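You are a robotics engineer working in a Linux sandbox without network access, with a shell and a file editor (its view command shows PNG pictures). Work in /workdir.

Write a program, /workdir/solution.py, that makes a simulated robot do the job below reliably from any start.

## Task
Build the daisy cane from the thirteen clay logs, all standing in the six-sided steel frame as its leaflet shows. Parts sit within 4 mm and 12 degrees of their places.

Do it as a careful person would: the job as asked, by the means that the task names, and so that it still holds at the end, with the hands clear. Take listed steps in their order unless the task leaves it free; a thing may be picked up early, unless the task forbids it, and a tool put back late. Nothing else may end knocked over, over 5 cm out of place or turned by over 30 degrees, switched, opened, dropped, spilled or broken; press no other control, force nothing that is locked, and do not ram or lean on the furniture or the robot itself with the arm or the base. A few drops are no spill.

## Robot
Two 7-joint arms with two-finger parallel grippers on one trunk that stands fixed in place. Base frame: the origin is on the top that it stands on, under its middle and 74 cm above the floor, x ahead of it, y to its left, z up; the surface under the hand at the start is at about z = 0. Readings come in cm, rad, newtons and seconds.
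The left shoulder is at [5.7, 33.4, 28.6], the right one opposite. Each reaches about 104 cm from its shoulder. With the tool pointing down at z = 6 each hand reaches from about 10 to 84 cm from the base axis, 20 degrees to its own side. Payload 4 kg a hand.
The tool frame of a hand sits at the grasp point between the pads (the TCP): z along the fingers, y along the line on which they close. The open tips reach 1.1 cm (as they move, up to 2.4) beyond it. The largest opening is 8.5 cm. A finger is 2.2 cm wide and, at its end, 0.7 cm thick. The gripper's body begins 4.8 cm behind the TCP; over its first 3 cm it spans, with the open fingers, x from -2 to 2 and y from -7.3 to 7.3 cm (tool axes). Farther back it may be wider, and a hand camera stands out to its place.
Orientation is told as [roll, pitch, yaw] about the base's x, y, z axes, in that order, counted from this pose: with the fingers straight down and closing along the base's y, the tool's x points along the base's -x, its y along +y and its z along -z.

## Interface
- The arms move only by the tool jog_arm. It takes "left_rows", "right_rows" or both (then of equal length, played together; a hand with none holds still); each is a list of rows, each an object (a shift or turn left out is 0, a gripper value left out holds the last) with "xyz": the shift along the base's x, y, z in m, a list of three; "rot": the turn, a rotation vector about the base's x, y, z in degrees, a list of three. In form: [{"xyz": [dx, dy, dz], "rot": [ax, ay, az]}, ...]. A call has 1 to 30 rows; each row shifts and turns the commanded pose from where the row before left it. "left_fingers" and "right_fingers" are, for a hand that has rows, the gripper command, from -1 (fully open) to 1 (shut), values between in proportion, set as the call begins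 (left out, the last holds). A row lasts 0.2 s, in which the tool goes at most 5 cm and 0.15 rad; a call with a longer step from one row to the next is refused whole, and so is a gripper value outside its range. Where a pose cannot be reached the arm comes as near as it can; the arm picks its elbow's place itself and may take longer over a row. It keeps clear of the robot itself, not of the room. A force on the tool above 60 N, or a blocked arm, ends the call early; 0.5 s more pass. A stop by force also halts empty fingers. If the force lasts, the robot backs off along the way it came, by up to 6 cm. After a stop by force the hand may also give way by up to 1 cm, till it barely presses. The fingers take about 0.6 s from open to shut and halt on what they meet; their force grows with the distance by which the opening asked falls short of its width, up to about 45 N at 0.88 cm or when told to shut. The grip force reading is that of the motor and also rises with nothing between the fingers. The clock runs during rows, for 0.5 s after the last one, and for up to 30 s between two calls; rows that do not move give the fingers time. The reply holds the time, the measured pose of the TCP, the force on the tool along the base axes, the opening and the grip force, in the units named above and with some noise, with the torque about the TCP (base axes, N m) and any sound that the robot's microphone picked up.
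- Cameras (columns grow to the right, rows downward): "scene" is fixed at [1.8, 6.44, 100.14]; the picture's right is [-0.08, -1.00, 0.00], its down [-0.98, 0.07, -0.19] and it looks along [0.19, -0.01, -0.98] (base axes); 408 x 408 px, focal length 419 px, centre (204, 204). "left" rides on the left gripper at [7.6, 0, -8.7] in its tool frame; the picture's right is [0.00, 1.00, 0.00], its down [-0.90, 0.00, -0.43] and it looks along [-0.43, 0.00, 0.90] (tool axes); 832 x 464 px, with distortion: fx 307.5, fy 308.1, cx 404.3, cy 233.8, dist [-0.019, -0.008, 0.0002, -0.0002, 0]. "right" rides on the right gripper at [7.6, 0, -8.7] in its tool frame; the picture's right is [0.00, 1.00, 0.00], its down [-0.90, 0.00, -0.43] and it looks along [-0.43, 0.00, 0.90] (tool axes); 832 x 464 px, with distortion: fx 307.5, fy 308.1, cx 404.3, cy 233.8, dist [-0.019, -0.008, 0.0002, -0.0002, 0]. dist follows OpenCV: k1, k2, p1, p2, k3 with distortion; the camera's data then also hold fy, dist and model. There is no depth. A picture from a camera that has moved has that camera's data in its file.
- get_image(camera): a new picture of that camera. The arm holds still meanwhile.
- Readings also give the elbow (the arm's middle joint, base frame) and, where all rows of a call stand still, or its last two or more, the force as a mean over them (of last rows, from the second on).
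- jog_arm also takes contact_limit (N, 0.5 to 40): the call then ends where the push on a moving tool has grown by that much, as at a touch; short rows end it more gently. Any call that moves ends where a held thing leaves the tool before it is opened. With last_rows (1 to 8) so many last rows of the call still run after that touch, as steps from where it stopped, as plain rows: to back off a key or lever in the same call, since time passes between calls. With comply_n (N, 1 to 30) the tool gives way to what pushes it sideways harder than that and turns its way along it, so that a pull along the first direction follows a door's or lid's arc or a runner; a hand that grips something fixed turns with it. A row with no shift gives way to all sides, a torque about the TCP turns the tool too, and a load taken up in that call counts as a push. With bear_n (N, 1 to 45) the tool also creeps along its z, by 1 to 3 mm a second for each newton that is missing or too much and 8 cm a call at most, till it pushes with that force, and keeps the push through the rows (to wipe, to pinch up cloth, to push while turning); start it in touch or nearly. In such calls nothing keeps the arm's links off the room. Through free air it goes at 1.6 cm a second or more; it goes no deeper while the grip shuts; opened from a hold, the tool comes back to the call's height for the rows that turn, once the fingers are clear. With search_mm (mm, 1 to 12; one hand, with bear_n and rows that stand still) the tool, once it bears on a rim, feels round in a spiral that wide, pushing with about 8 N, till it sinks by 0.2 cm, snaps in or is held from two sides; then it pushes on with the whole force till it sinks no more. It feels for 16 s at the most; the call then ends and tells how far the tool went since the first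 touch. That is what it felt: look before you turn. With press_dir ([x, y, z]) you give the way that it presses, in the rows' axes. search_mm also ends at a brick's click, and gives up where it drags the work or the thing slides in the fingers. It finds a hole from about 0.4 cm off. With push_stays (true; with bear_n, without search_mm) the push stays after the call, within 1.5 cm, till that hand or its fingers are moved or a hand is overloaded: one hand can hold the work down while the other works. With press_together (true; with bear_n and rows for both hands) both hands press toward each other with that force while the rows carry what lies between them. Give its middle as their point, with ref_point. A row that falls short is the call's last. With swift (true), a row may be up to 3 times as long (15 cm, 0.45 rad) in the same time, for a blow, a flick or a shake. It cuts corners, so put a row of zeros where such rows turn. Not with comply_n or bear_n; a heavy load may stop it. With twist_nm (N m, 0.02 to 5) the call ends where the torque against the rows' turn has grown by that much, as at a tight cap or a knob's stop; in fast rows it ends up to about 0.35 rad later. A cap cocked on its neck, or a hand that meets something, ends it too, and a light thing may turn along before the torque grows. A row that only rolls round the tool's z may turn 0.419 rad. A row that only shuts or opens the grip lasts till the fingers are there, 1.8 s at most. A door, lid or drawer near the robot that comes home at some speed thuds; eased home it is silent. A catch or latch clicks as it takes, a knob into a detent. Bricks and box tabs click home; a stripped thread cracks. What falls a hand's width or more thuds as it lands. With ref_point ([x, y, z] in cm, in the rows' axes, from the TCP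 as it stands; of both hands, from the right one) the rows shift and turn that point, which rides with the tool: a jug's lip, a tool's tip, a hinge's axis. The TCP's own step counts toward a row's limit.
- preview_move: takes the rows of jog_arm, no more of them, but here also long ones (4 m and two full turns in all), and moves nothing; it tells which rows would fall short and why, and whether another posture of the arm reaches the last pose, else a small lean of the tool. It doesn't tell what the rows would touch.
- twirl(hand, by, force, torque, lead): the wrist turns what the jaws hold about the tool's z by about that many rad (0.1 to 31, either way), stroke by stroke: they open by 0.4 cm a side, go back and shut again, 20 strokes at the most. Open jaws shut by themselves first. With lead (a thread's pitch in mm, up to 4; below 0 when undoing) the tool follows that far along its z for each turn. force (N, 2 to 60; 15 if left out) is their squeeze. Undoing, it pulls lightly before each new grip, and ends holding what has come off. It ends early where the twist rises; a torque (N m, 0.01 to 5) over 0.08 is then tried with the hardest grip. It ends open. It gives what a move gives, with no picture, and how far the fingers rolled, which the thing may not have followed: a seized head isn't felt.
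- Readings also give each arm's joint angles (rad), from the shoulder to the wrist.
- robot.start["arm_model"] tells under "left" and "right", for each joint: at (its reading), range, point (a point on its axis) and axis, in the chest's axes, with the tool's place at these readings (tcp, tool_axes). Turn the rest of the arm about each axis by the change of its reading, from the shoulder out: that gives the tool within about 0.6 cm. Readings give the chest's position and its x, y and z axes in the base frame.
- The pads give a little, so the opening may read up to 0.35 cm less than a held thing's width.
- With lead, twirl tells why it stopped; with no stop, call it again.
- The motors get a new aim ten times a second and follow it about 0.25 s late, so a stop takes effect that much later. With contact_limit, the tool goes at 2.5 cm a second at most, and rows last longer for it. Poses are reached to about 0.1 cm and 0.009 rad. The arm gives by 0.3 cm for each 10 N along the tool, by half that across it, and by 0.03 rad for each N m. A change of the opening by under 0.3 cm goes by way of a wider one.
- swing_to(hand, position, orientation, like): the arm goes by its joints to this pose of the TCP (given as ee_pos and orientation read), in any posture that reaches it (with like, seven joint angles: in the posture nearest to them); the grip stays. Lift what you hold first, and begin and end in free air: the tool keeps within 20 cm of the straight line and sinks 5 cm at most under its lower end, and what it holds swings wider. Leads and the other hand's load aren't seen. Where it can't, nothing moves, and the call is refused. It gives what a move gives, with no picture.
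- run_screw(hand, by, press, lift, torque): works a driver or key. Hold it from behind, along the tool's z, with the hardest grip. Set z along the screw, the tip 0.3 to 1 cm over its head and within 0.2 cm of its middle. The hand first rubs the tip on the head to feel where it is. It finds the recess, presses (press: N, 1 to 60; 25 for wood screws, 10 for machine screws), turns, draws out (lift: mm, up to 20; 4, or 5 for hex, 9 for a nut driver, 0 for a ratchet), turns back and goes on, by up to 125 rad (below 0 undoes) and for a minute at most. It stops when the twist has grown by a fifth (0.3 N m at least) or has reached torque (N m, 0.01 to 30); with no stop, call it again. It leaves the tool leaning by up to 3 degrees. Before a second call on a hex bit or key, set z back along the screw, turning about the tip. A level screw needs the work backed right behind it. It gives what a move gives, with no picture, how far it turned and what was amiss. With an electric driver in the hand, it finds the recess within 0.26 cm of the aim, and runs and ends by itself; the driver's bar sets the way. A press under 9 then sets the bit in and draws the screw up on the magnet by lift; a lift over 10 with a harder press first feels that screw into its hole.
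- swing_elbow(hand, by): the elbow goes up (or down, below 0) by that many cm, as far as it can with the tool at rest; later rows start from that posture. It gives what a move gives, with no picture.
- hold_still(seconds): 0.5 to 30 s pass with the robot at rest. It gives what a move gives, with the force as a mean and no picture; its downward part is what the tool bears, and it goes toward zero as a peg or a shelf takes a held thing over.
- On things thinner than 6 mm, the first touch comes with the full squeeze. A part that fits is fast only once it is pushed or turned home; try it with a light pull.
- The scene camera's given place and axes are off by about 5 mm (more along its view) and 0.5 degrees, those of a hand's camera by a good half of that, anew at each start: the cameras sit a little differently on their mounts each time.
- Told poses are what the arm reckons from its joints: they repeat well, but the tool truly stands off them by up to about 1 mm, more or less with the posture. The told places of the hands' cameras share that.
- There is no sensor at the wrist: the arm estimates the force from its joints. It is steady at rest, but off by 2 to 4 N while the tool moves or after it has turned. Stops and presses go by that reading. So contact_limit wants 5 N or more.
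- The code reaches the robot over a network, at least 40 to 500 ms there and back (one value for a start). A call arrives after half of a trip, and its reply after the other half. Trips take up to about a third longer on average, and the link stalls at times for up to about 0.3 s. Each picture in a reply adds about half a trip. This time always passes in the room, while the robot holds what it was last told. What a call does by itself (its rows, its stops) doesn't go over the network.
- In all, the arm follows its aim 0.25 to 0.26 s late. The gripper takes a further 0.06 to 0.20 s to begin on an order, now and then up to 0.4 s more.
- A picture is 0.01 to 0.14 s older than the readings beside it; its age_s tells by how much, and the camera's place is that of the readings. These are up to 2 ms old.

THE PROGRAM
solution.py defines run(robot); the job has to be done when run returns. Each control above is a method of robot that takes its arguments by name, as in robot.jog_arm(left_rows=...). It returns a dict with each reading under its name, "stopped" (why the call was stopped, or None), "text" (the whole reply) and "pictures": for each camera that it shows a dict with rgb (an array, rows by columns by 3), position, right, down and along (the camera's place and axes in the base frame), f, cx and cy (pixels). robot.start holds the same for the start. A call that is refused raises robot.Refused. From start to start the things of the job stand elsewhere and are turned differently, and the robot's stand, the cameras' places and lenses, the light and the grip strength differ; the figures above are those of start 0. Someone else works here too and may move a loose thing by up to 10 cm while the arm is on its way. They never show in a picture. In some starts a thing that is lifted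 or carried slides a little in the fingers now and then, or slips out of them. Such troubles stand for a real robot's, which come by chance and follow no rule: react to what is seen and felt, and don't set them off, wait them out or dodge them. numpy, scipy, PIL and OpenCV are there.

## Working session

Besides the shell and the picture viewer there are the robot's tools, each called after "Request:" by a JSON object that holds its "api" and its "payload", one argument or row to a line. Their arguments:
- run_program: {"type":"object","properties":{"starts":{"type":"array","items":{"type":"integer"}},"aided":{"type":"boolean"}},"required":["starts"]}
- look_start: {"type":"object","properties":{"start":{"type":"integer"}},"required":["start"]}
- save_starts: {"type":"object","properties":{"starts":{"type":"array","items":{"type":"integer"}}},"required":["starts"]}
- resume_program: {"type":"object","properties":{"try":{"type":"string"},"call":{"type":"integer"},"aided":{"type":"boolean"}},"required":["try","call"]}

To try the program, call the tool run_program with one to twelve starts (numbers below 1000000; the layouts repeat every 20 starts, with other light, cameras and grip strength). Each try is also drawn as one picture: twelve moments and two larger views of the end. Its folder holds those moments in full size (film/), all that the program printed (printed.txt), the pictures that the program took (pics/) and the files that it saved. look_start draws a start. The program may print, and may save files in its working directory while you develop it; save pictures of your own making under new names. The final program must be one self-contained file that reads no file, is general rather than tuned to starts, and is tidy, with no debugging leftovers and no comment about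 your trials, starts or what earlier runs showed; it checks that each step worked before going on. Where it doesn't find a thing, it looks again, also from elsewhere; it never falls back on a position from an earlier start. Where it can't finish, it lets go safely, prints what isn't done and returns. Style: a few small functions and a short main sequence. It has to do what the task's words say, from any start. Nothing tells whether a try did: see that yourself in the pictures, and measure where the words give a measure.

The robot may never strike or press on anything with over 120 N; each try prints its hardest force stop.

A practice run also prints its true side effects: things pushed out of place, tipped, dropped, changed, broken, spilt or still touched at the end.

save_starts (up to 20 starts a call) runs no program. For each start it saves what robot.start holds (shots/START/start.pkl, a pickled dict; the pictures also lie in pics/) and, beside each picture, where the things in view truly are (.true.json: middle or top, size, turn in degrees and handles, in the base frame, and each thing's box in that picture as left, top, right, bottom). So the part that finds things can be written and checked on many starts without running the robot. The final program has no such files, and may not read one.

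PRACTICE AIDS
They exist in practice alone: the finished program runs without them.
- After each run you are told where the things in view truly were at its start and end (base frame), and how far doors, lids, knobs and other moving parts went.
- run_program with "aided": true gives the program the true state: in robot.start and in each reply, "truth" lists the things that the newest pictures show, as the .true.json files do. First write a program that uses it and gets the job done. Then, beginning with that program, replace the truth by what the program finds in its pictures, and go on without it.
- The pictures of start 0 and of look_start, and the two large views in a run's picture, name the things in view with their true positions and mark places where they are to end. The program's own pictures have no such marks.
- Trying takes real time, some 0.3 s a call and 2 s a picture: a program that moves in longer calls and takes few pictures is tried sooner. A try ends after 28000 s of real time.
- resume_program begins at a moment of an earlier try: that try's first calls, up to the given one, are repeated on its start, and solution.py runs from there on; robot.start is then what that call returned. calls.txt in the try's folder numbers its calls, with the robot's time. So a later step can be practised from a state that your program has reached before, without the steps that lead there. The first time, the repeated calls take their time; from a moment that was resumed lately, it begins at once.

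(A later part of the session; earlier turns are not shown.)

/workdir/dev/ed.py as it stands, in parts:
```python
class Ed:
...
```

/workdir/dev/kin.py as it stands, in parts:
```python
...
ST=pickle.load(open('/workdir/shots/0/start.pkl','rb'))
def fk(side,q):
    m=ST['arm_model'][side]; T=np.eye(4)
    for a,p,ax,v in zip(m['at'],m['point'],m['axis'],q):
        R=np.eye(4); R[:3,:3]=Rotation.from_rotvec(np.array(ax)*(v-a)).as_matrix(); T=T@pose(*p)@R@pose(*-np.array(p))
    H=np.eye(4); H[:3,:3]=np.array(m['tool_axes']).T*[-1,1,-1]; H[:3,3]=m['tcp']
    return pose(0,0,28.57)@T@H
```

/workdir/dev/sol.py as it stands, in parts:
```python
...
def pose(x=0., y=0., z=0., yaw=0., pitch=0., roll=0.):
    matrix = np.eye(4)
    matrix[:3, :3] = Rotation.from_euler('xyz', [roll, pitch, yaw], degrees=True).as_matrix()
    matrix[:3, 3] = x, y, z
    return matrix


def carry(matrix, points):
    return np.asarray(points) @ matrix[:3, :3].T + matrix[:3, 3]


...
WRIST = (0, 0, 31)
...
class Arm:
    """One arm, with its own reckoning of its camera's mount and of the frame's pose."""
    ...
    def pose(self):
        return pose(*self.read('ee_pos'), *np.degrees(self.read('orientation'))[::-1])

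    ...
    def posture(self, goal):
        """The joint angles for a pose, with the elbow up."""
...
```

```bash
cd /workdir && cat dev/sol.py
```

```text
"""Builds the daisy cane: thirteen clay logs, stood in the steel frame in the leaflet's order.

Lengths are in cm, angles in degrees and poses are 4 x 4 matrices. A log's axes lie in its middle,
with z along the log and x toward a petal's tip. A hand's axes lie in its TCP; unturned, the
fingers point down and close along y, and the camera is on the -x side.
"""
from collections import Counter, namedtuple
from itertools import product

import cv2
import numpy as np
from numpy.linalg import inv, norm
from scipy.spatial.transform import Rotation


# ---------------------------------------------------------------- geometry

def pose(x=0., y=0., z=0., yaw=0., pitch=0., roll=0.):
    matrix = np.eye(4)
    matrix[:3, :3] = Rotation.from_euler('xyz', [roll, pitch, yaw], degrees=True).as_matrix()
    matrix[:3, 3] = x, y, z
    return matrix


def carry(matrix, points):
    return np.asarray(points) @ matrix[:3, :3].T + matrix[:3, 3]


def heading(vector):
    return np.degrees(np.arctan2(vector[1], vector[0]))


def wrap(angle, period=360):
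    return (angle + period / 2) % period - period / 2


def level(angles):
    """Level unit vectors."""
    angles = np.radians(angles)
    return np.stack([np.cos(angles), np.sin(angles), 0 * angles], -1)


def distance(spot, points):
    """The level distance to the nearest of the points."""
    return norm(points[..., :2] - spot[:2], axis=-1).min()


def rim(faces, z, bevel=0.1):
    """Three rings on the bevelled top of a prism with faces (normal, distance, next corner's radius)."""
    points = []
    for (a, near, radius), (b, far, _) in zip(faces, faces[1:] + faces[:1]):
        corner = np.linalg.solve(level([a, b])[:, :2], [near - radius, far - radius])
        arc = level(a + np.linspace(0, (b - a) % 360, 5))
        points.append([[*corner, z - bevel * down] + (radius - bevel * inset) * arc
                       for down, inset in ((0, 1), (.3, .3), (1, 0))])
    return np.hstack(points)


def hexagon(distance, radius=0.1):
    return [(normal, distance, radius) for normal in range(0, 360, 60)]


# ---------------------------------------------------------------- the parts and the leaflet

HALF = 1.8  # half a log's length
FLOOR = 0.9  # height of the frame's floor
PLATE = np.vstack(rim(hexagon(5.38), FLOOR, 0.07))
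FULL_FRAME = np.vstack([rim(hexagon(5.6), 0)[2], rim(hexagon(5.6), FLOOR)[2], rim(hexagon(4.3, 2), 4.7)[2]])
PETAL = [(0, 1.38, .4), (60, 1.01, .3), (120, 1.14, .38), (180, 1.38, .38), (240, 1.14, .3), (300, 1.01, .4)]
RHOMB = [(normal, 0.725, 0.19) for normal in (30, 150, 210, 330)]
VEIN = np.array([(x, y, HALF) for x, y in ((-1.19, .128), (-1.19, -.128), (-.29, .187), (-.29, -.187), (.575, 0))])


class Kind:
    """A kind of log: its shape, and how it is held and brought into the frame.

    It looks the same every period degrees. The hand holds it at one of the turns, with the tips
    depth below its top. It goes down from entry to release, both told from its place.
    """

    def __init__(self, name, faces, period, turns, depth, entry, release):
        self.name, self.period, self.turns, self.depth = name, period, turns, depth
        self.entry, self.release = entry, release
        rings = rim(faces, HALF)
        self.top, self.body = rings[1], np.vstack([*rings, *rings * [1, 1, -1]])
        self.thickness = np.ptp(self.body @ level(range(0, 180, 30)).T, axis=0).min()
        self.marks = [(VEIN, -1)] if faces is PETAL else []


KINDS = BLACK, WHITE, PINK, YELLOW = (
    Kind('black', RHOMB, 180, (60, 120, 240, 300), 1.5, pose(-.9, 0, 4.5), pose(z=-.05)),
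    Kind('white', PETAL, 360, (90, 270), 1.3, pose(-.35, 0, 4.5, 0, 4), pose(.1, 0, .03, 0, 4)),
    Kind('pink', PETAL, 360, (30, 150, 210, 330), 0.95, pose(z=4.5), pose(z=1.07)),
    Kind('yellow', hexagon(.895, .895), 10, range(0, 360, 30), 0.95, pose(z=4.5), pose(z=1.07)))
LEAFLET = ((BLACK, 3.555, (30, -30, -90, -150, 150, 90)), (WHITE, 2.41, (60, -60, 180)),
           (PINK, 2.41, (0, 120, -120)), (YELLOW, 0, (0,)))


class Slot(namedtuple('Slot', 'kind radius angle')):
    def place(self, frame):
        return frame @ pose(yaw=self.angle) @ pose(self.radius, 0, FLOOR + HALF)

    def error(self, frame, log):
        """How far a log is from this place, as a share of the 4 mm and 12 degrees allowed."""
        off = inv(self.place(frame)) @ log
        return max(norm(off[:2, 3]) / 0.4, abs(wrap(heading(off[:, 0]), self.kind.period)) / 12)


SLOTS = [Slot(kind, radius, angle) for kind, radius, angles in LEAFLET for angle in angles]


# ---------------------------------------------------------------- seeing

class View:
    """A hand camera's picture. tint[name] runs from -1 to 1 and is positive on that colour."""

    def __init__(self, picture, mount):
        self.lens = picture
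        told = np.column_stack([picture[key] for key in ('right', 'down', 'along', 'position')])
        self.pose = np.vstack([told, [0, 0, 0, 1]]) @ mount
        rgb = cv2.GaussianBlur(picture['rgb'].astype(np.float32), (0, 0), 0.8) + 2
        lit = rgb[rgb[..., 1] > 0.7 * rgb.mean()]
        blue = lit[:, 2] / lit[:, 0]
        self.rgb = rgb / np.median(lit[blue > 0.93 * np.percentile(blue, 85)], 0)  # the table is 1
        (r, g, b), light = cv2.split(self.rgb), self.rgb.mean(2)
        warm = (r - b) / (r + b)
        pink = np.minimum(((r + b) / 2 - g) / light / 0.32, warm / 0.1) - 1
        yellow = (g - b) / light / 0.5 - 1
        black = np.minimum((0.36 + np.clip(2.5 * warm, 0, 0.2) - light) / 0.25, (0.205 - warm) / 0.04)
        white = np.min([warm / 0.06 - 1, -3 * pink, -3 * yellow, 10 * light - 3.6], 0)
        self.tint = dict(zip(('black', 'white', 'pink', 'yellow'), np.clip([black, white, pink, yellow], -1, 1)))

    def pixels(self, points, nudge=np.eye(4)):
        ahead = carry(inv(self.pose @ nudge), points)
        q = ahead[..., :2] / ahead[..., 2:]
        r = np.minimum((q * q).sum(-1, keepdims=True), 3)
        k1, k2, p1, p2, k3 = self.lens['dist']
        q = q * (1 + k1 * r + k2 * r ** 2 + k3 * r ** 3 + 2 * q @ [[p2], [p1]]) + r * [p2, p1]
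        return q * [self.lens['f'], self.lens['fy']] + [self.lens['cx'] - .5, self.lens['cy'] - .5]

    def points(self, pixels, z):
        """Where the rays through these pixels meet the height z."""
        lens = self.lens
        matrix = np.array([[lens['f'], 0, lens['cx'] - .5], [0, lens['fy'], lens['cy'] - .5], [0, 0, 1]])
        q = cv2.undistortPoints(np.reshape(pixels, (-1, 1, 2)).astype(float), matrix, np.array(lens['dist']))
        rays = np.insert(q[:, 0], 2, 1, axis=1) @ self.pose[:3, :3].T
        return self.pose[:3, 3] + rays * (z - self.pose[2, 3]) / rays[:, 2:]

    def blank(self, points):
        """Takes a convex thing out of the tints."""
        for tint in self.tint.values():
            cv2.fillConvexPoly(tint, cv2.convexHull(np.int32(self.pixels(points) + .5)), -1)

    def patches(self, name, z, least, most):
        """Patches of a colour and a size (cm2): their outlines, and how much of each borders on bare table."""
        table = cv2.dilate(np.uint8(np.max(list(self.tint.values()), 0) < 0), np.ones((7, 7)))
        mask = cv2.morphologyEx(np.uint8(self.tint[name] > 0), cv2.MORPH_OPEN, np.ones((3, 3)))
        for border in cv2.findContours(mask, cv2.RETR_LIST, cv2.CHAIN_APPROX_NONE)[0]:
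            points, bare = self.points(border, z), table[border[:, 0, 1], border[:, 0, 0]].mean()
            if (least < cv2.contourArea(np.float32(points[:, :2]), oriented=True) < most and bare > 0.4
                    and cv2.mean(self.tint[name], cv2.fillPoly(0 * mask, [border], 1))[0] > 0.15):
                yield points, bare

    def cover(self, name, points):
        """The mean tint inside a convex shape."""
        inner = self.pixels(0.7 * points + 0.3 * points.mean(0))
        return cv2.remap(self.tint[name], np.float32([inner]), None, cv2.INTER_LINEAR).mean()


def outline(pixels):
    """Weights that mix the pixels into even samples of their convex outline, and its normals."""
    hull = cv2.convexHull(np.float32(pixels), returnPoints=False)[:, 0]
    hull = np.append(hull, hull[0])
    sides = np.diff(pixels[hull], axis=0)
    lengths = norm(sides, axis=1) + 1e-9
    steps = np.interp(np.arange(0, lengths.sum() - 1, 2), np.cumsum([0, *lengths]), range(len(hull)))
    side, share, corners = steps.astype(int), steps[:, None] % 1, np.eye(len(pixels))[hull]
    normals = sides[:, ::-1] * [1, -1] / lengths[:, None]
    return corners[side] * (1 - share) + corners[side + 1] * share, normals[side]


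def edges(view, tint, samples, normals, reach):
    """How much like an edge each quarter pixel along each normal is; best where the tint falls."""
    along = np.arange(-reach - 1, reach + 1.1, .25)
    grid = np.float32(samples[:, None] + along[:, None] * normals[:, None])
    rgb, tint = (cv2.remap(image, grid, None, cv2.INTER_CUBIC, borderValue=(np.nan,) * 3) for image in (view.rgb, tint))
    step, fall = np.nan_to_num(norm(rgb[:, :-8] - rgb[:, 8:], axis=2)), np.nan_to_num(tint[:, :-8] - tint[:, 8:])
    peak = np.pad((step[:, 1:-1] > step[:, :-2]) & (step[:, 1:-1] >= step[:, 2:]), ((0, 0), (1, 1)))
    strength = peak * np.clip(step / 0.08 - 0.3, 0, 1) * np.clip(0.6 + 2 * fall, 0.3, 1)
    bell = np.exp(-0.5 * (along / (0.6 + reach / 20)) ** 2)
    return np.minimum(cv2.filter2D(strength, -1, bell[None], borderType=cv2.BORDER_CONSTANT), 1)


def maximise(score, size, spread):
    """Differential evolution, begun with a cloud round zero."""
    random = np.random.default_rng(0)
    cloud = random.normal(size=(3000, size)) * np.linspace(0, 1.5 * spread, 3000)[:, None]
    for _ in range(4 * size):
        best = cloud[np.argsort(-score(cloud))[:40]]
        a, b, c = random.choice(best, (3, 200))
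        cloud = np.vstack([best, a + 0.6 * (b - c)])
    return best[0]


def fit(views, name, shapes, start, slack, reaches):
    """Moves convex shapes from the pose start until their outlines lie on the views' edges.

    A shape is its points and the sign of the tint inside it. slack is how far each of a pose's six
    numbers may be off; six more do the same for the camera's mount. Each pass looks for edges within
    its reach (pixels). Gives the pose, the change of the mount and the share of the outlines seen.
    """
    parts = list(product(views, shapes))
    scale = np.diag(np.pad(slack, (0, 12 - len(slack))))[:, np.flatnonzero(slack)]

    def project(x):
        placed, nudge = start @ pose(*scale[:6] @ x), pose(*scale[6:] @ x)
        return [view.pixels(carry(placed, points), nudge) for view, (points, _) in parts]

    def seen(steps):
        shift = np.clip(steps @ slopes, -reach, reach)
        return profiles[np.arange(len(profiles)), np.int32(4 * (shift + reach) + .5)].sum(-1)

    x = np.zeros(scale.shape[1])
    for reach in reaches:
        profiles, slopes = [], []
        for (view, (_, sign)), pixels, *moved in zip(parts, project(x), *map(project, x + np.eye(len(x)) / 1e3)):
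            mix, normals = outline(pixels)
            profiles.append(edges(view, sign * view.tint[name], mix @ pixels, normals, reach))
            slopes.append(1e3 * (mix @ (moved - pixels) * normals).sum(2))
        profiles, slopes = np.vstack(profiles), np.hstack(slopes)
        step = maximise(lambda steps: seen(steps) - ((x + steps) ** 2).sum(1), len(x), reach / reaches[0])
        x = x + step
    return start @ pose(*scale[:6] @ x), pose(*scale[6:] @ x), seen(step) / len(profiles)


def standing(log):
    return log[2, 2] > 0.9


def fit_log(views, kind, log, shapes, axes, slack, reaches, least=0.3):
    """Refines a log's pose, with slack along and about these axes. None if the log isn't there."""
    shapes = [(carry(inv(axes) @ log, points), sign) for points, sign in shapes + kind.marks * int(standing(log))]
    moved, _, seen = fit(views, kind.name, shapes, axes, slack, reaches)
    cover = min(sign * np.mean([view.cover(kind.name, carry(moved, points)) for view in views])
                for points, sign in shapes if sign)
    note(kind, moved @ inv(axes) @ log, seen, cover)  #DEV
    return moved @ inv(axes) @ log if seen > least and cover > 0.3 else None


def resting_poses(kind, spot):
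    """The ways in which a log can stand or lie at a spot of the table."""
    upright = [pose(*spot[:2], HALF, yaw) for yaw in range(0, kind.period, 10)]
    return upright + [pose(*spot[:2], (kind.body @ level(down)).max(), yaw, 90) @ pose(yaw=-down)
                      for yaw in range(0, 180, 10) for down in range(0, kind.period, 30)]


def match(view, kind, log, reach=20):
    """Slides a log's picture to where it covers most of its colour; gives that score and pose."""
    middle = view.pixels(log[:3, 3])
    stamp = np.zeros((101, 101), np.float32)
    for points, sign in [(kind.body, 1)] + kind.marks * int(standing(log)):
        corners = np.int32(16 * (view.pixels(carry(log, points)) - middle + 50))
        cv2.fillConvexPoly(stamp, cv2.convexHull(corners), max(sign, 0), shift=4)
    area = cv2.getRectSubPix(view.tint[kind.name], (101 + 2 * reach,) * 2, tuple(middle))
    _, score, _, corner = cv2.minMaxLoc(cv2.matchTemplate(area, stamp, cv2.TM_CCORR))
    return score, pose(*view.points(middle + corner - reach, log[2, 3])[0] - log[:3, 3]) @ log


def recognise(view, kind, spot):
    """The pose of the log at a spot of the table, or None."""
    _, log = max((match(view, kind, log) for log in resting_poses(kind, spot)), key=lambda found: found[0])
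    return fit_log([view], kind, log, [(kind.body, 1)], pose(*log[:3, 3]), [.2, .2, 0, 6], (6, 3), 0.6)


def spot_frame(view):
    """The rough pose of the frame's six-sided plate, or None."""
    found = []
    for (points, _), yaw in product(view.patches('white', FLOOR, 80, 135), range(-30, 30, 2)):
        out = ((points - points.mean(0)) @ level(yaw + np.arange(0, 360, 60)).T).max(1)
        found.append((out.std(), *points.mean(0)[:2], 0, yaw))
    say('frame', np.round(min(found), 2) if found else None)  #DEV
    return pose(*min(found)[1:]) if found and min(found)[0] < 0.5 else None


Sighting = namedtuple('Sighting', 'kind spot outline bare')


def sightings(view, frame):
    """What may be logs on the clear part of the table, the likeliest and nearest to the frame first."""
    view.blank(carry(frame, FULL_FRAME))
    seen = [Sighting(kind, points.mean(0), points + [0, 0, HALF], bare)
            for kind in KINDS for points, bare in view.patches(kind.name, HALF, 1.2, 25)]
    seen = [s for s in seen if outward(frame, s.spot) < 0.95 and distance(s.spot, COLUMNS) > 2.5]
    return sorted(seen, key=lambda s: norm(s.spot - frame[:3, 3]) - 400 * s.bare)


# ---------------------------------------------------------------- planning

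TIP = 2.4  # from the TCP to the tips of the nearly shut fingers
WRIST = (0, 0, 31)
UPPER_ARM, FOREARM = 42.1, 31.4
COLUMNS = np.vstack([(x, y, z) + 4.5 * level(range(0, 360, 30))  # the robot's mast and the arms' bases
< truncated lines 304-359 >
...ft' else -1
        self.shoulder = np.array([6, 33 * self.sign, 28.6])
        self.reply, self.mount, self.frame = robot.start, np.eye(4), None
        self.aim = self.pose()

    def read(self, name):
        return np.array(self.reply[f'{self.side}_{name}'])

    def pose(self):
        return pose(*self.read('ee_pos'), *np.degrees(self.read('orientation'))[::-1])

    def holds(self):
        return self.read('gripper_force') > 5 and 1 < self.read('grip_width') < 4

    def posture(self, goal):
        """The joint angles for a pose, with the elbow up."""
        wrist = carry(goal, WRIST) - self.shoulder
        elbow = np.arccos(np.clip((wrist @ wrist - UPPER_ARM ** 2 - FOREARM ** 2) / (2 * UPPER_ARM * FOREARM), -1, 1))
        lift = (np.arctan2(norm(wrist[:2]), wrist[2])
                - np.arctan2(FOREARM * np.sin(elbow), UPPER_ARM + FOREARM * np.cos(elbow)))
        forearm = pose(yaw=heading(wrist), pitch=np.degrees(lift))
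        twist, bend, roll = Rotation.from_matrix((inv(forearm) @ goal @ pose(roll=180))[:3, :3]).as_euler('ZYZ')
        if abs(twist) > np.pi / 2:
            twist, bend, roll = wrap(twist, np.pi), -bend, wrap(roll + np.pi, 2 * np.pi)
        return np.array([-self.sign * np.radians(heading(wrist)), lift, 0, elbow,
                         self.sign * twist, bend, self.sign * np.clip(roll, -2.9, 2.9)])

    def arrive(self, goal, control, **arguments):
        """Makes a call and tells whether the hand got to the goal."""
        try:
            self.reply = control(**arguments)
        except self.robot.Refused:
            return False
        off = self.pose() - goal
        there = not self.reply['stopped'] and norm(off[:, 3]) < 0.5 and norm(off[:, :3]) < 0.06
        if not there: say('short', (self.pose() - goal)[:3, 3].round(2))  #DEV
        self.aim = goal if there else self.pose()
        return there

    def swing(self, goal):
        return self.arrive(goal, self.robot.swing_to, hand=self.side, position=goal[:3, 3].tolist(),
                           orientation=Rotation.from_matrix(goal[:3, :3]).as_euler('xyz').tolist(),
                           like=self.posture(goal).tolist())

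    def travel(self, goal):
        """Swings to a pose. A hand that leans far dips in a swing, so it goes higher up and upright."""
        if min(self.aim[2, 2], goal[2, 2]) > 0.89:
            return self.swing(goal)
        self.rise(max(0, 15 - self.aim[2, 3]))
        for hand in (self.aim, goal):
            if hand[2, 2] <= 0.89:
                self.swing(pose(*carry(hand, WRIST)[:2], 18, heading(hand[:, 1]) - 90))
        return self.swing(pose(z=max(0, 15 - goal[2, 3])) @ goal) and self.jog(goal)

    def jog(self, goal, step=3., width=None, **arguments):
        """Goes in a straight line, step cm a row, and sets the opening."""
        shift = (goal - self.aim)[:3, 3]
        turn = Rotation.from_matrix((goal @ inv(self.aim))[:3, :3]).as_rotvec(degrees=True)
        count = int(min(28, max(norm(shift) / step, norm(turn) / 8))) + 1
        row = {'xyz': (shift / count / 100).tolist(), 'rot': (turn / count).tolist()}
        arguments[self.side + '_rows'] = [row] * count + [{}]
        if width is not None:
            arguments[self.side + '_fingers'] = float(np.clip(1 - width / 4.25, -1, 1))
        return self.arrive(goal, self.robot.jog_arm, **arguments)

    def rise(self, height, **arguments):
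        return self.jog(pose(z=height) @ self.aim, **arguments)

    def settle(self, goal, **arguments):
        """Jogs to a pose and takes out what the arm falls short by."""
        there = self.jog(goal, **arguments)
        for _ in range(3):
            short = (goal - self.pose())[:3, 3]
            if there and norm(short[:2]) > 0.035:
                there = self.jog(pose(*0.8 * short) @ self.aim)
        return there

    def lower(self, goal, step=0.3):
        """Goes down gently until the goal or a touch; gives the height left."""
        self.jog(pose(*(goal - self.pose())[:3, 3]) @ self.aim, step, contact_limit=6)
        return (self.pose() - goal)[2, 3]

    def pinch(self, width):
        """Squeezes a log of this width; the second call completes it if the log has rolled."""
        if not self.jog(self.aim, width=width - 0.5):
            self.jog(self.aim, width=width - 0.5)
        return self.holds()

    def let_go(self):
        self.jog(self.aim, width=self.read('grip_width') + 0.5)
        self.rise(3, step=1)
        self.rise(4, width=8.5)

    def look(self):
        self.jog(self.aim)
        return View(self.robot.get_image(camera=self.side)['pictures'][self.side], self.mount)

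    def park(self):
        return self.swing(pose(60, 33 * self.sign, 59, 180, 50))


# ---------------------------------------------------------------- the job

class Bench:
    """The two arms, of which one works while the other is parked, and what they have seen."""

    def __init__(self, robot):
        self.arms = [Arm(robot, 'right'), Arm(robot, 'left')]
        self.arm = None
        self.placed, self.around, self.tries = {}, [], Counter()

    def clear_hands(self):
        for arm in self.arms:
            arm.rise(max(0, 40 - arm.aim[2, 3]))
        for arm in sorted(self.arms, key=lambda arm: -abs(arm.aim[1, 3])):
            arm.park()

    def use(self, arm):
        if arm is not self.arm:
            if self.arm:
                self.arm.travel(READY)
                self.arm.park()
            self.arm = arm
            arm.swing(READY)
        return arm

    def look_from(self, *hands):
        """A view from the first pose that the working arm, or else the other, gets to; or None."""
        for arm, hand in product(sorted(self.arms, key=lambda arm: arm is not self.arm), hands):
            if self.use(arm).travel(hand):
                return arm.look()

    def measure_frame(self, arm):
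        """Finds the frame, and from views all round it its exact pose and the camera's mount."""
        self.use(arm)
        for view in (arm.look() for lookout in lookouts(arm, 31, 0) if arm.swing(lookout)):
            rough = spot_frame(view)
            if rough is None:
                continue
            ahead = pose(*rough[:3, 3], heading(rough[:3, 3] - arm.shoulder))
            stations = ((20, 0, 4), (100, 0, 0), (180, -20, -1), (260, 0, 0), (340, 0, 4))
            views = [view] + [arm.look() for yaw, tilt, out in stations
                              if arm.swing(ahead @ pose(yaw=yaw) @ pose(out, 0, 10, 0, tilt))]
            slack = [1, 1, 0, 3, 0, 0] + [.3] * 6
            frame, mount, seen = fit(views, 'white', [(PLATE, 1)], rough, slack, (30, 12, 4, 3))
            say('CAL', arm.side, frame[:2, 3].round(2), heading(frame[:, 0]).round(1), mount[:3, 3].round(2), round(seen, 2)); keep(arm.side, (frame, mount))  #DEV
            if len(views) > 4 and seen > 0.5:
                arm.frame, arm.mount = frame, mount
                return
        raise Unfinished('the frame was not found')

    def inspect(self):
        """Looks which logs stand in the frame, and where."""
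        arm, self.placed = self.arm, {}
        above = pose(*arm.frame[:3, 3], heading(arm.aim[:, 0]))
        views = [arm.look() for side in (-3, 3) if arm.travel(above @ pose(3.6, side, 10.5))]
        if not views:
            raise Unfinished('the hand does not get over the frame')
        for slot in SLOTS:
            place = slot.place(arm.frame)
            log = fit_log(views, slot.kind, place, [(slot.kind.top, 1)], place, [.3, .3, .1, 10], (20, 5, 3))
            if log is not None:
                self.placed[slot] = log
        report(self)  #DEV

    def open_slots(self, allowed=1.):
        return [slot for slot in SLOTS
                if slot not in self.placed or slot.error(self.arm.frame, self.placed[slot]) > allowed]

    def next_slot(self):
        """The first empty place, or one before it whose log stands askew and can still be taken out."""
        for slot in self.open_slots(0.65):
            if slot not in self.placed:
                return slot
            if slot.kind in (BLACK, WHITE) and slot.kind is list(self.placed)[-1].kind and self.tries[slot] < 4:
                return slot

    def find(self, kind):
        """Searches the table for a log; gives its pose, or None, and points on what is close to it."""
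        frame = self.arm.frame
        for survey in filter(None, map(self.look_from, lookouts(self.arm, *frame[:2, 3]))):
            self.around = sightings(survey, frame)
            for spot in [seen.spot for seen in self.around if seen.kind is kind][:4]:
                inward = heading(frame[:3, 3] - spot)
                view = self.look_from(*(hover(*(spot + short * level(inward))[:2], 24, inward) for short in (0, 4, 8)))
                close = sorted(sightings(view, frame), key=lambda seen: norm(seen.spot - spot)) if view else []
                for target in [seen for seen in close if seen.kind is kind and norm(seen.spot - spot) < 4]:
                    log = recognise(view, kind, target.spot)
                    if log is not None:
                        self.around += close
                        return log, [carry(frame, FULL_FRAME)] + [s.outline for s in close if norm(s.spot - target.spot) > 2.2]
        raise Unfinished(f'no {kind.name} log was found')

    def reach_over(self, kind, log, clutter):
        """Brings a hand over a log in the best way that an arm can; gives that grip, or None."""
        def cost(way):
            arm, grip = way
            return (effort(arm, grip.hand, grip.width, np.vstack([COLUMNS, *clutter]))
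                    + (arm is not self.arm) + (0 if grip.direct else 3 + 2 * grip.width))

        for arm, grip in sorted(product(self.arms, grips(kind, log)), key=cost)[:20]:
            say('  way', arm.side, grip.direct, round(cost((arm, grip)), 1), angles(grip.hand), round(grip.width, 2))  #DEV
            if self.use(arm).travel(pose(z=8) @ grip.hand):
                if arm.settle(pose(z=2.7) @ grip.hand, width=grip.width + 1):
                    return grip
                arm.rise(6)

    def pick(self, kind, log, clutter):
        """Picks a log up, after a last look at it; gives the grip, or None if it isn't held."""
        say('PICK', kind.name, log[:3, 3].round(1), angles(log))  #DEV
        grip = self.reach_over(kind, log, clutter)
        if grip is None:
            raise Unfinished(f'a {kind.name} log is out of reach')
        arm = self.arm
        now = fit_log([arm.look()], kind, log, [(kind.body, 1)], pose(*log[:3, 3]), [.2, .2, 0, 3], (14, 5, 3))
        if now is not None:
            if arm.lower(pose(*(now - log)[:3, 3]) @ grip.hand, 0.5) < 0.4 and arm.pinch(grip.width if standing(log) else kind.thickness):
                show('grip', arm, kind)  #DEV
                arm.rise(7.5, step=2)
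                show('lift', arm, kind)  #DEV
                if arm.holds():
                    return grip
        say('MISSED', now is not None)  #DEV
        arm.let_go()

    def insert(self, slot, grip):
        """Lowers the held log into its place, allowing for how it now sits in the fingers."""
        arm, kind, hold = self.arm, slot.kind, grip.hold
        if kind is BLACK and hold[0, 0] > 0:
            hold = pose(yaw=180) @ hold  # this way round the camera sees it against the bare floor
        if not arm.travel(pose(z=2.5) @ slot.place(arm.frame) @ kind.entry @ hold):
            return
        for nudge in ((0, 0), (0, 0), (.1, 0), (0, .1), (-.1, 0), (0, -.1)):
            place = slot.place(arm.frame) @ pose(*nudge)
            arm.jog(place @ kind.entry @ hold)
            view, hand = arm.look(), arm.pose()
            log = fit_log([view], kind, hand @ inv(hold), [(kind.body, 1)] + [(kind.top, 0)] * (kind is BLACK),
                          hand @ pose(z=-2), [.12, .1, .3, 1, 5, .3], (24, 8, 3))
            hold = hold if log is None else inv(log) @ hand
            show('over', arm, kind, inv(hold))  #DEV
            if not (arm.holds() and arm.settle(place @ kind.entry @ hold)):
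                break
            if arm.lower(place @ kind.release @ hold) < 0.45 or not arm.holds():
                show('down', arm, kind)  #DEV
                return arm.let_go()
            say('STUCK'); arm.look()  #DEV
            arm.rise((place @ kind.entry @ hold - arm.aim)[2, 3], step=1)
        arm.rise(2.5)

    def stand_aside(self, grip):
        """Stands the held log on a free spot near the frame."""
        arm, hold = self.arm, grip.hold
        clutter = np.vstack([COLUMNS, carry(arm.frame, FULL_FRAME)] + [seen.outline[::3] for seen in self.around])

        def cost(log):
            room = min(distance(log[:, 3], clutter), distance(log[:, 3], COLUMNS) - 8)
            return effort(arm, log @ hold, grip.width + 2, clutter) + 3 * max(0, 5 - room) + norm((log - arm.aim)[:2, 3]) / 15

        spots = [arm.frame @ pose(yaw=bearing) @ pose(radius, 0, HALF, yaw)
                 for bearing in range(60, 301, 20) for radius in (11, 14, 17) for yaw in range(0, 360, 30)]
        for log in sorted(spots, key=cost)[:20]:
            say('  ASIDE', log[:3, 3].round(1), round(cost(log), 1), angles(log @ hold))  #DEV
            if arm.holds() and arm.travel(pose(z=8) @ log @ hold):
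                if arm.rise(-5) and arm.lower(log @ hold) < 1:
                    show('aside', arm, None)  #DEV
                    return arm.let_go()
                arm.jog(pose(z=8) @ log @ hold)
        if arm.holds() and arm.travel(pose(z=8) @ grip.hand):
            arm.lower(grip.hand)
        arm.let_go()

    def fill(self, slot):
        """One try at a place. A log that lies, or is held awkwardly, is first stood up beside the frame."""
        self.tries[slot] += 1
        say('*', SLOTS.index(slot), slot.kind.name, 'AGAIN' * (slot in self.placed))  #DEV
        if slot in self.placed:
            others = [carry(log, other.kind.top) for other, log in self.placed.items() if other != slot]
            grip = self.pick(slot.kind, self.placed[slot], others)
        else:
            grip = self.pick(slot.kind, *self.find(slot.kind))
        if grip and grip.direct:
            self.insert(slot, grip)
        if grip and self.arm.holds():
            self.stand_aside(grip)
        if self.arm.read('grip_width') < 8:
            self.arm.let_go()


def run(robot):
    bench = Bench(robot)
    try:
        bench.clear_hands()
        for arm in bench.arms:
            bench.measure_frame(arm)
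        while slot := bench.next_slot():
            if bench.tries[slot] > 7:
                raise Unfinished(f'a {slot.kind.name} log does not go into its place')
            bench.fill(slot)
            bench.inspect()
    except Unfinished as reason:
        print(f'Stopped: {reason}.')
    bench.clear_hands()
    missing = [f'{slot.kind.name} log at {slot.angle} degrees' for slot in bench.open_slots()]
    print('Not in place: ' + ', '.join(missing) if missing else 'The cane is built.')
```

```bash
cd /workdir && cat dev/mk.sh dev/wrap.py dev/hook.py dev/kin.py dev/sum.sh dev/lg.sh dev/ed.py dev/pv.py; ls; ls dev
```

```text
#!/bin/sh
# dev build (with logging) or, with "final", the clean file
cd /workdir
if [ "$1" = final ]; then grep -v '#DEV$' dev/sol.py > solution.py; else cat dev/sol.py dev/wrap.py > solution.py; fi
grep -v '#DEV$' dev/sol.py > dev/clean.py
python3 -m py_compile solution.py


# ---- dev wrapper ----
import json as _json, sys as _sys, time as _time, pickle as _pickle
_LOG = open('log.txt', 'w'); _CALLS = open('calls.jsonl', 'w'); _FITS = open('fits.jsonl', 'w'); _KEEP = {}; _EV = Counter()
def say(*a):
    print(f'[{_Spy.n}]', *a, file=_LOG, flush=True)
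    for w in a:
        if isinstance(w, str) and w.strip().isupper() and w not in ('PICK', 'CAL', 'STOP'): _EV[w.strip()] += 1
def keep(k, v): _KEEP[k] = v; _pickle.dump(_KEEP, open('keep.pkl', 'wb'))
def angles(T): return Rotation.from_matrix(T[:3, :3]).as_euler('ZYX', degrees=True).round().astype(int) if abs(T[2, 0]) < .999 else 'lying'
def _near(name, p):
    c = [t for t in _Spy.truth or [] if name in t['name'] and 'log' in t['name']]
    return min(c, key=lambda t: norm(np.array(t['centre']) - p)) if c else None
def note(kind, log, seen, cover):
    who = _sys._getframe(2).f_code.co_name; t = _near(kind.name, log[:3, 3])
    print(_json.dumps(dict(n=_Spy.n, who=who, kind=kind.name, log=log.tolist(), seen=float(seen), cover=float(cover), true=t)), file=_FITS, flush=True)
    if who != 'inspect': say('    fit', who, round(seen, 2), round(float(cover), 2), t and ((log[:3, 3] - t['centre']).round(2), round(wrap(heading(log[:, 0]) - t['yaw'], kind.period)), t['tilt']))
def show(tag, a, kind, est=None):
    t = _near(kind.name if kind else '', carry(a.pose(), [0, 0, -3]))
    say('   ', tag, a.reply['time_s'], t and (carry(inv(a.pose()), t['centre']).round(2), 'tilt', t['tilt']), 'w', a.read('grip_width'), a.read('gripper_force'),
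        *([] if est is None else ['est', est[:3, 3].round(2), np.degrees(est[:2, 2]).round(1)]))
def report(b):
    F = pose(*b.arm.frame[:2, 3].round()); out = []
    for s in SLOTS:
        t = _near(s.kind.name, s.place(F)[:3, 3]); e = t and s.error(F, pose(*t['centre'], t['yaw']))
        there = t and norm(t['centre'] - s.place(F)[:3, 3]) < 1.5
        if s in b.placed or there:
            out.append((f'{s.error(b.arm.frame, b.placed[s]):.1f}' if s in b.placed else '-') + ('' if _Spy.truth is None else f'/{e:.1f}' + '!' * (abs(t['centre'][2] - 2.7) > .15) if there else '/-'))
    say('  placed', ' '.join(out))
class _Spy:
    n = 0; truth = None
    def __init__(s, robot):
        s._r = robot; s.Refused = robot.Refused; s.start = robot.start; _Spy.truth = robot.start.get('truth')
    def __getattr__(s, name):
        def call(**kw):
            f = _sys._getframe(1); stack = []
            while f and f.f_code.co_name != 'run': stack.append(f.f_code.co_name); f = f.f_back
            try: r = getattr(s._r, name)(**kw)
            except s.Refused as e:
                say('REFUSED', name, stack[2:], {k: np.round(v, 2).tolist() for k, v in kw.items() if k in ('position', 'orientation')}, str(e)[:150]); raise
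            _Spy.n += 1; _Spy.truth = r.get('truth')
            side = kw.get('hand') or kw.get('camera') or ('left' if 'left_rows' in kw else 'right')
            rec = dict(n=_Spy.n, call=name, side=side, stack=stack, tag=[w for w in stack if w in ('measure_frame', 'inspect', 'find', 'pick', 'insert', 'stand_aside', 'fill')][:1], t=r.get('time_s'), stopped=r.get('stopped'), heard=r.get('heard'), truth=r.get('truth'),
                       state={k[len(side) + 1:]: v for k, v in r.items() if k.startswith(side + '_')})
            print(_json.dumps(rec, default=lambda o: np.asarray(o).tolist()), file=_CALLS, flush=True)
            if r.get('stopped') or r.get('heard'): say('STOP', 'DROP' * ('left the tool' in (r.get('stopped') or '')), name, stack[2:], (r.get("stopped") or "")[:60], r.get("heard"), rec['state'].get('ee_pos'))
            return r
        return call
_run = run
def run(robot):
    _run(_Spy(robot)); say('cpu', round(_time.process_time())); print(dict(_EV))

_pick = Bench.pick; _rng = None; _dropped = Counter()
def _hook_pick(self, kind, log, clutter):
    "drops logs on the table on purpose"
    global _rng
    _rng = _rng or np.random.default_rng(int(abs(self.arm.frame[0, 3]) * 1e4))
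    grip = _pick(self, kind, log, clutter)
    if grip and grip.direct and _dropped[kind] < {BLACK: 2}.get(kind, 1) and max(self.tries.items(), key=lambda s: SLOTS.index(s[0]))[1] == 1:
        _dropped[kind] += 1; arm = self.arm; say('FORCED')
        arm.jog(pose(z=-3) @ arm.aim @ pose(pitch=_rng.choice([-1, 1]) * _rng.uniform(15, 25), roll=_rng.uniform(-20, 20))); arm.jog(arm.aim, width=8.5); arm.jog(pose(z=8) @ grip.hand)
        return None
    return grip
Bench.pick = _hook_pick
import sys; sys.path.insert(0,'/workdir/dev')
from cam import *
from clean import *
np.set_printoptions(precision=2,suppress=True,linewidth=170)
ST=pickle.load(open('/workdir/shots/0/start.pkl','rb'))
def fk(side,q):
    m=ST['arm_model'][side]; T=np.eye(4)
    for a,p,ax,v in zip(m['at'],m['point'],m['axis'],q):
        R=np.eye(4); R[:3,:3]=Rotation.from_rotvec(np.array(ax)*(v-a)).as_matrix(); T=T@pose(*p)@R@pose(*-np.array(p))
    H=np.eye(4); H[:3,:3]=np.array(m['tool_axes']).T*[-1,1,-1]; H[:3,3]=m['tcp']
    return pose(0,0,28.57)@T@H
#!/bin/sh
cd /workdir/runs
for d in $1_*; do echo "== $d $(grep placed $d/log.txt | tail -1 | cut -d' ' -f5-)"; grep -E 'STUCK|DROP|MISSED|ASIDE|AGAIN|REFUSED|STRAY|PRESS' $d/log.txt | sed -E 's/ STOP//; s/\* [0-9]+ [a-z]+//' | awk '{printf "%s%s ",$2,$1} END{if(NR)print ""}' | cut -c1-400; done
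#!/bin/sh
# lg.sh run from to
awk -v a=$2 -v b=$3 '{n=substr($1,2)+0} n>=a && n<=b' /workdir/runs/$1/log.txt | sed -e 's/array(//g; s/np.float64//g; s/  */ /g; s/stopped in row//; s/the force on the tool changed/F/; s/[(),]//g' | tr -d "'" | cut -c1-190
class Ed:
    def __init__(s,f='/workdir/dev/sol.py'): s.f=f; s.s=open(f).read()
    def __call__(s,a,b):
        assert s.s.count(a)==1,(s.s.count(a),a); s.s=s.s.replace(a,b)
    def between(s,a,b,new):
        i=s.s.index(a); j=s.s.index(b,i) if b else len(s.s); s.s=s.s[:i]+new+s.s[j:]
    def __enter__(s): return s
    def __exit__(s,t,*a):
        if t is None: open(s.f,'w').write(s.s)
"pv.py run:n[:x0,y0,x1,y1,zoom] ... -> dev/a.png ; shows the pictures taken at (or next after) these calls"
import sys; sys.path.insert(0,'/workdir/dev')
from cam import *
cols=int(sys.argv[1]); crop=[float(v) for v in sys.argv[2].split(',')]; ims=[]
for a in sys.argv[3:]:
    d,ns=a.split(':'); S=shots('/workdir/runs/'+d)
    for n in ns.split(','):
        if '-' in n: lo,hi=map(int,n.split('-')); L=[s for s in S if lo<=s['n']<=hi]
        else: L=[s for s in S if s['n']>=int(n)][:1]
        for s in L:
            im=gam(loadpic(s['file'])['rgb'])
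            if len(crop)>1: x0,y0,x1,y1=map(int,crop[:4]); im=im[y0:y1,x0:x1]
            im=cv2.resize(im,None,fx=crop[-1],fy=crop[-1],interpolation=cv2.INTER_CUBIC if crop[-1]>1 else cv2.INTER_AREA)
            cv2.putText(im,f"{s['n']} {s['tag']}",(3,14),0,.45,(255,0,0),1); ims.append(im)
sheet(ims,cols,'/workdir/dev/a.png')
__pycache__
calls.jsonl
dev
log.txt
pics
runs
shots
solution.py
start0
a.png
aided1.py
aided2.py
aided3.py
b.png
base.py
c.png
cal.pkl
cam.py
clean.py
dip.py
ed.py
fake.py
fs.py
head2.py
hook.py
kin.py
lg.sh
mk.sh
mounts.pkl
over.py
p1.py
pv.py
scenes.png
sol.py
sum.sh
t.py
t1.py
t2.py
t3.py
t4.py
t5.py
t6.py
t7.py
true.pkl
u1.py
v.py
vis0.py
wrap.py
```

```bash
cd /workdir && sed -n 298,365p dev/sol.py
```

```text
TIP = 2.4  # from the TCP to the tips of the nearly shut fingers
WRIST = (0, 0, 31)
UPPER_ARM, FOREARM = 42.1, 31.4
COLUMNS = np.vstack([(x, y, z) + 4.5 * level(range(0, 360, 30))  # the robot's mast and the arms' bases
                     for x, y in ((0, 0), (6, 33), (6, -33)) for z in range(2, 36, 3)])
READY = pose(35, 0, 30, 180)
Grip = namedtuple('Grip', 'hand hold width direct')


def hover(x, y, z, yaw, tilt=25):
    """The hand's pose that has its camera look down from this point."""
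    return pose(x, y, z, yaw, tilt) @ pose(7.6, 0, -8.7)


def lookouts(arm, x, y):
    """Poses that between them show the table round a point."""
    return [hover(x + 4, y / 2 + 9 * arm.sign, 48, 0, 22), hover(x + 4, y + 22, 42, -90),
            hover(x + 4, y - 25, 42, 90), hover(x + 10, y, 40, 180), hover(x - 10, y, 36, 0)]


def outward(frame, points):
    """0 in the middle of the clear space round the frame, and 1 at its border."""
    return (abs(points - frame[:3, 3] + [6, 5, 0])[..., :2] / [30, 48]).max()


def grips(kind, log):
    """The ways to pinch a log. With a direct one it can go straight into the frame."""
    depth = kind.depth if standing(log) else 2.1
    for flip, turn, lean in product((0, 180), range(0, 360, 30), (0, 15, -15, 30, -30, 60)):
        across, turned = kind.body @ level(turn + 90), log @ pose(roll=flip)
        tips = turned @ pose(yaw=turn) @ pose(0, (across.max() + across.min()) / 2, HALF - depth, 0, lean)
        if not standing(log):
            tips[2, 3] = carry(log, kind.body)[:, 2].min() + 0.1 + 1.1 * abs(tips[2, 0])
        if abs(tips[2, 1]) < 0.26 and -35 < heading((tips[2, 2], -tips[2, 0])) < 65:
            hand = tips @ pose(z=TIP)
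            yield Grip(hand, inv(turned) @ hand, np.ptp(across), lean == 0 and turn in kind.turns)


def effort(arm, hand, width, clutter):
    """How awkward a hand's pose is: close to other things, out of easy reach or out of the clear space."""
    boxes = [(0, 0, 1.1, width / 2 + 1.2, TIP), (0, 0, 1.2, width / 2 + 1.8, 1.7),  # x, z and half sizes
             (0, 5, 2, 6.5, 3), (-6, 10, 4.3, 3, 2.5), (0, 22, 4.7, 4.7, 14.5)]
    near = carry(inv(hand), clutter)
    gap = min((abs(near - (x, 0, z)) - half).max(1).min() for x, z, *half in boxes)
    stretch = abs(norm(carry(hand, WRIST) - arm.shoulder) - 48.5)
    out = outward(arm.frame, carry(hand, [WRIST, (-10, 0, 9)]))
    return 15 * max(0, 0.4 - gap) + (stretch / 17) ** 8 + 15 * out ** 12 + out - hand[2, 2]


# ---------------------------------------------------------------- moving

class Unfinished(Exception):
    """The job can't go on."""


class Arm:
    """One arm, with its own reckoning of its camera's mount and of the frame's pose."""

    def __init__(self, robot, side):
        self.robot, self.side, self.sign = robot, side, 1 if side == 'left' else -1
        self.shoulder = np.array([6, 33 * self.sign, 28.6])
        self.reply, self.mount, self.frame = robot.start, np.eye(4), None
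        self.aim = self.pose()

    def read(self, name):
        return np.array(self.reply[f'{self.side}_{name}'])
```

```bash
cd /workdir && export PYTHONPATH=dev OMP_NUM_THREADS=1 && python3 - <<'E'
from ed import Ed
with Ed() as e:
    e("pitch=np.degrees(lift))","pitch=np.degrees(lift + elbow))")
E
dev/mk.sh && python3 - <<'E'
from kin import *
class R: start=ST
rng=np.random.default_rng(0)
worst=0
for side in ('left','right'):
    a=Arm(R,side)
    for i in range(300):
        g=pose(rng.uniform(15,50),rng.uniform(-30,25),rng.uniform(3,30),rng.uniform(-180,180),rng.uniform(-60,60))
        w=norm(carry(g,WRIST)-a.shoulder)
        if not 26<w<71: continue
        q=a.posture(g); T=fk(side,q); e=norm((T-g)[:3,3]); r=norm((T-g)[:3,:3])
        if e>1 or (r>0.05 and abs(q[6])<2.89): print(side,g[:3,3],e,r,q)
        worst=max(worst,e)
print(worst)
E
```

```text
Traceback (most recent call last):
  File "<stdin>", line 1, in <module>
  File "/workdir/dev/kin.py", line 2, in <module>
    from cam import *
  File "/workdir/dev/cam.py", line 1, in <module>
    import pickle,cv2,numpy as np
ModuleNotFoundError: No module named 'cv2'
```

```bash
cd /workdir && echo $PYTHONPATH && export PYTHONPATH=dev:$PYTHONPATH OMP_NUM_THREADS=1 && grep -n "lift + elbow" dev/sol.py && python3 - <<'E'
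from kin import *
class R: start=ST
rng=np.random.default_rng(0)
worst=0;n=0
for side in ('left','right'):
    a=Arm(R,side)
    for i in range(300):
        g=pose(rng.uniform(15,50),rng.uniform(-30,25),rng.uniform(3,30),rng.uniform(-180,180),rng.uniform(-60,60))
        w=norm(carry(g,WRIST)-a.shoulder)
        if not 26<w<71: continue
        q=a.posture(g); T=fk(side,q); e=norm((T-g)[:3,3]); r=norm((T-g)[:3,:3]); n+=1
        if e>1 or (r>0.05 and abs(q[6])<2.89): print(side,g[:3,3],e,r,q)
        worst=max(worst,e)
print(n,worst)
E
```

```text
378:        forearm = pose(yaw=heading(wrist), pitch=np.degrees(lift + elbow))
494 0.18023445365199295
```

```bash
cd /workdir && dev/mk.sh && cat dev/hook.py >> solution.py && python3 -m py_compile solution.py && echo ok
```

```text
ok
```

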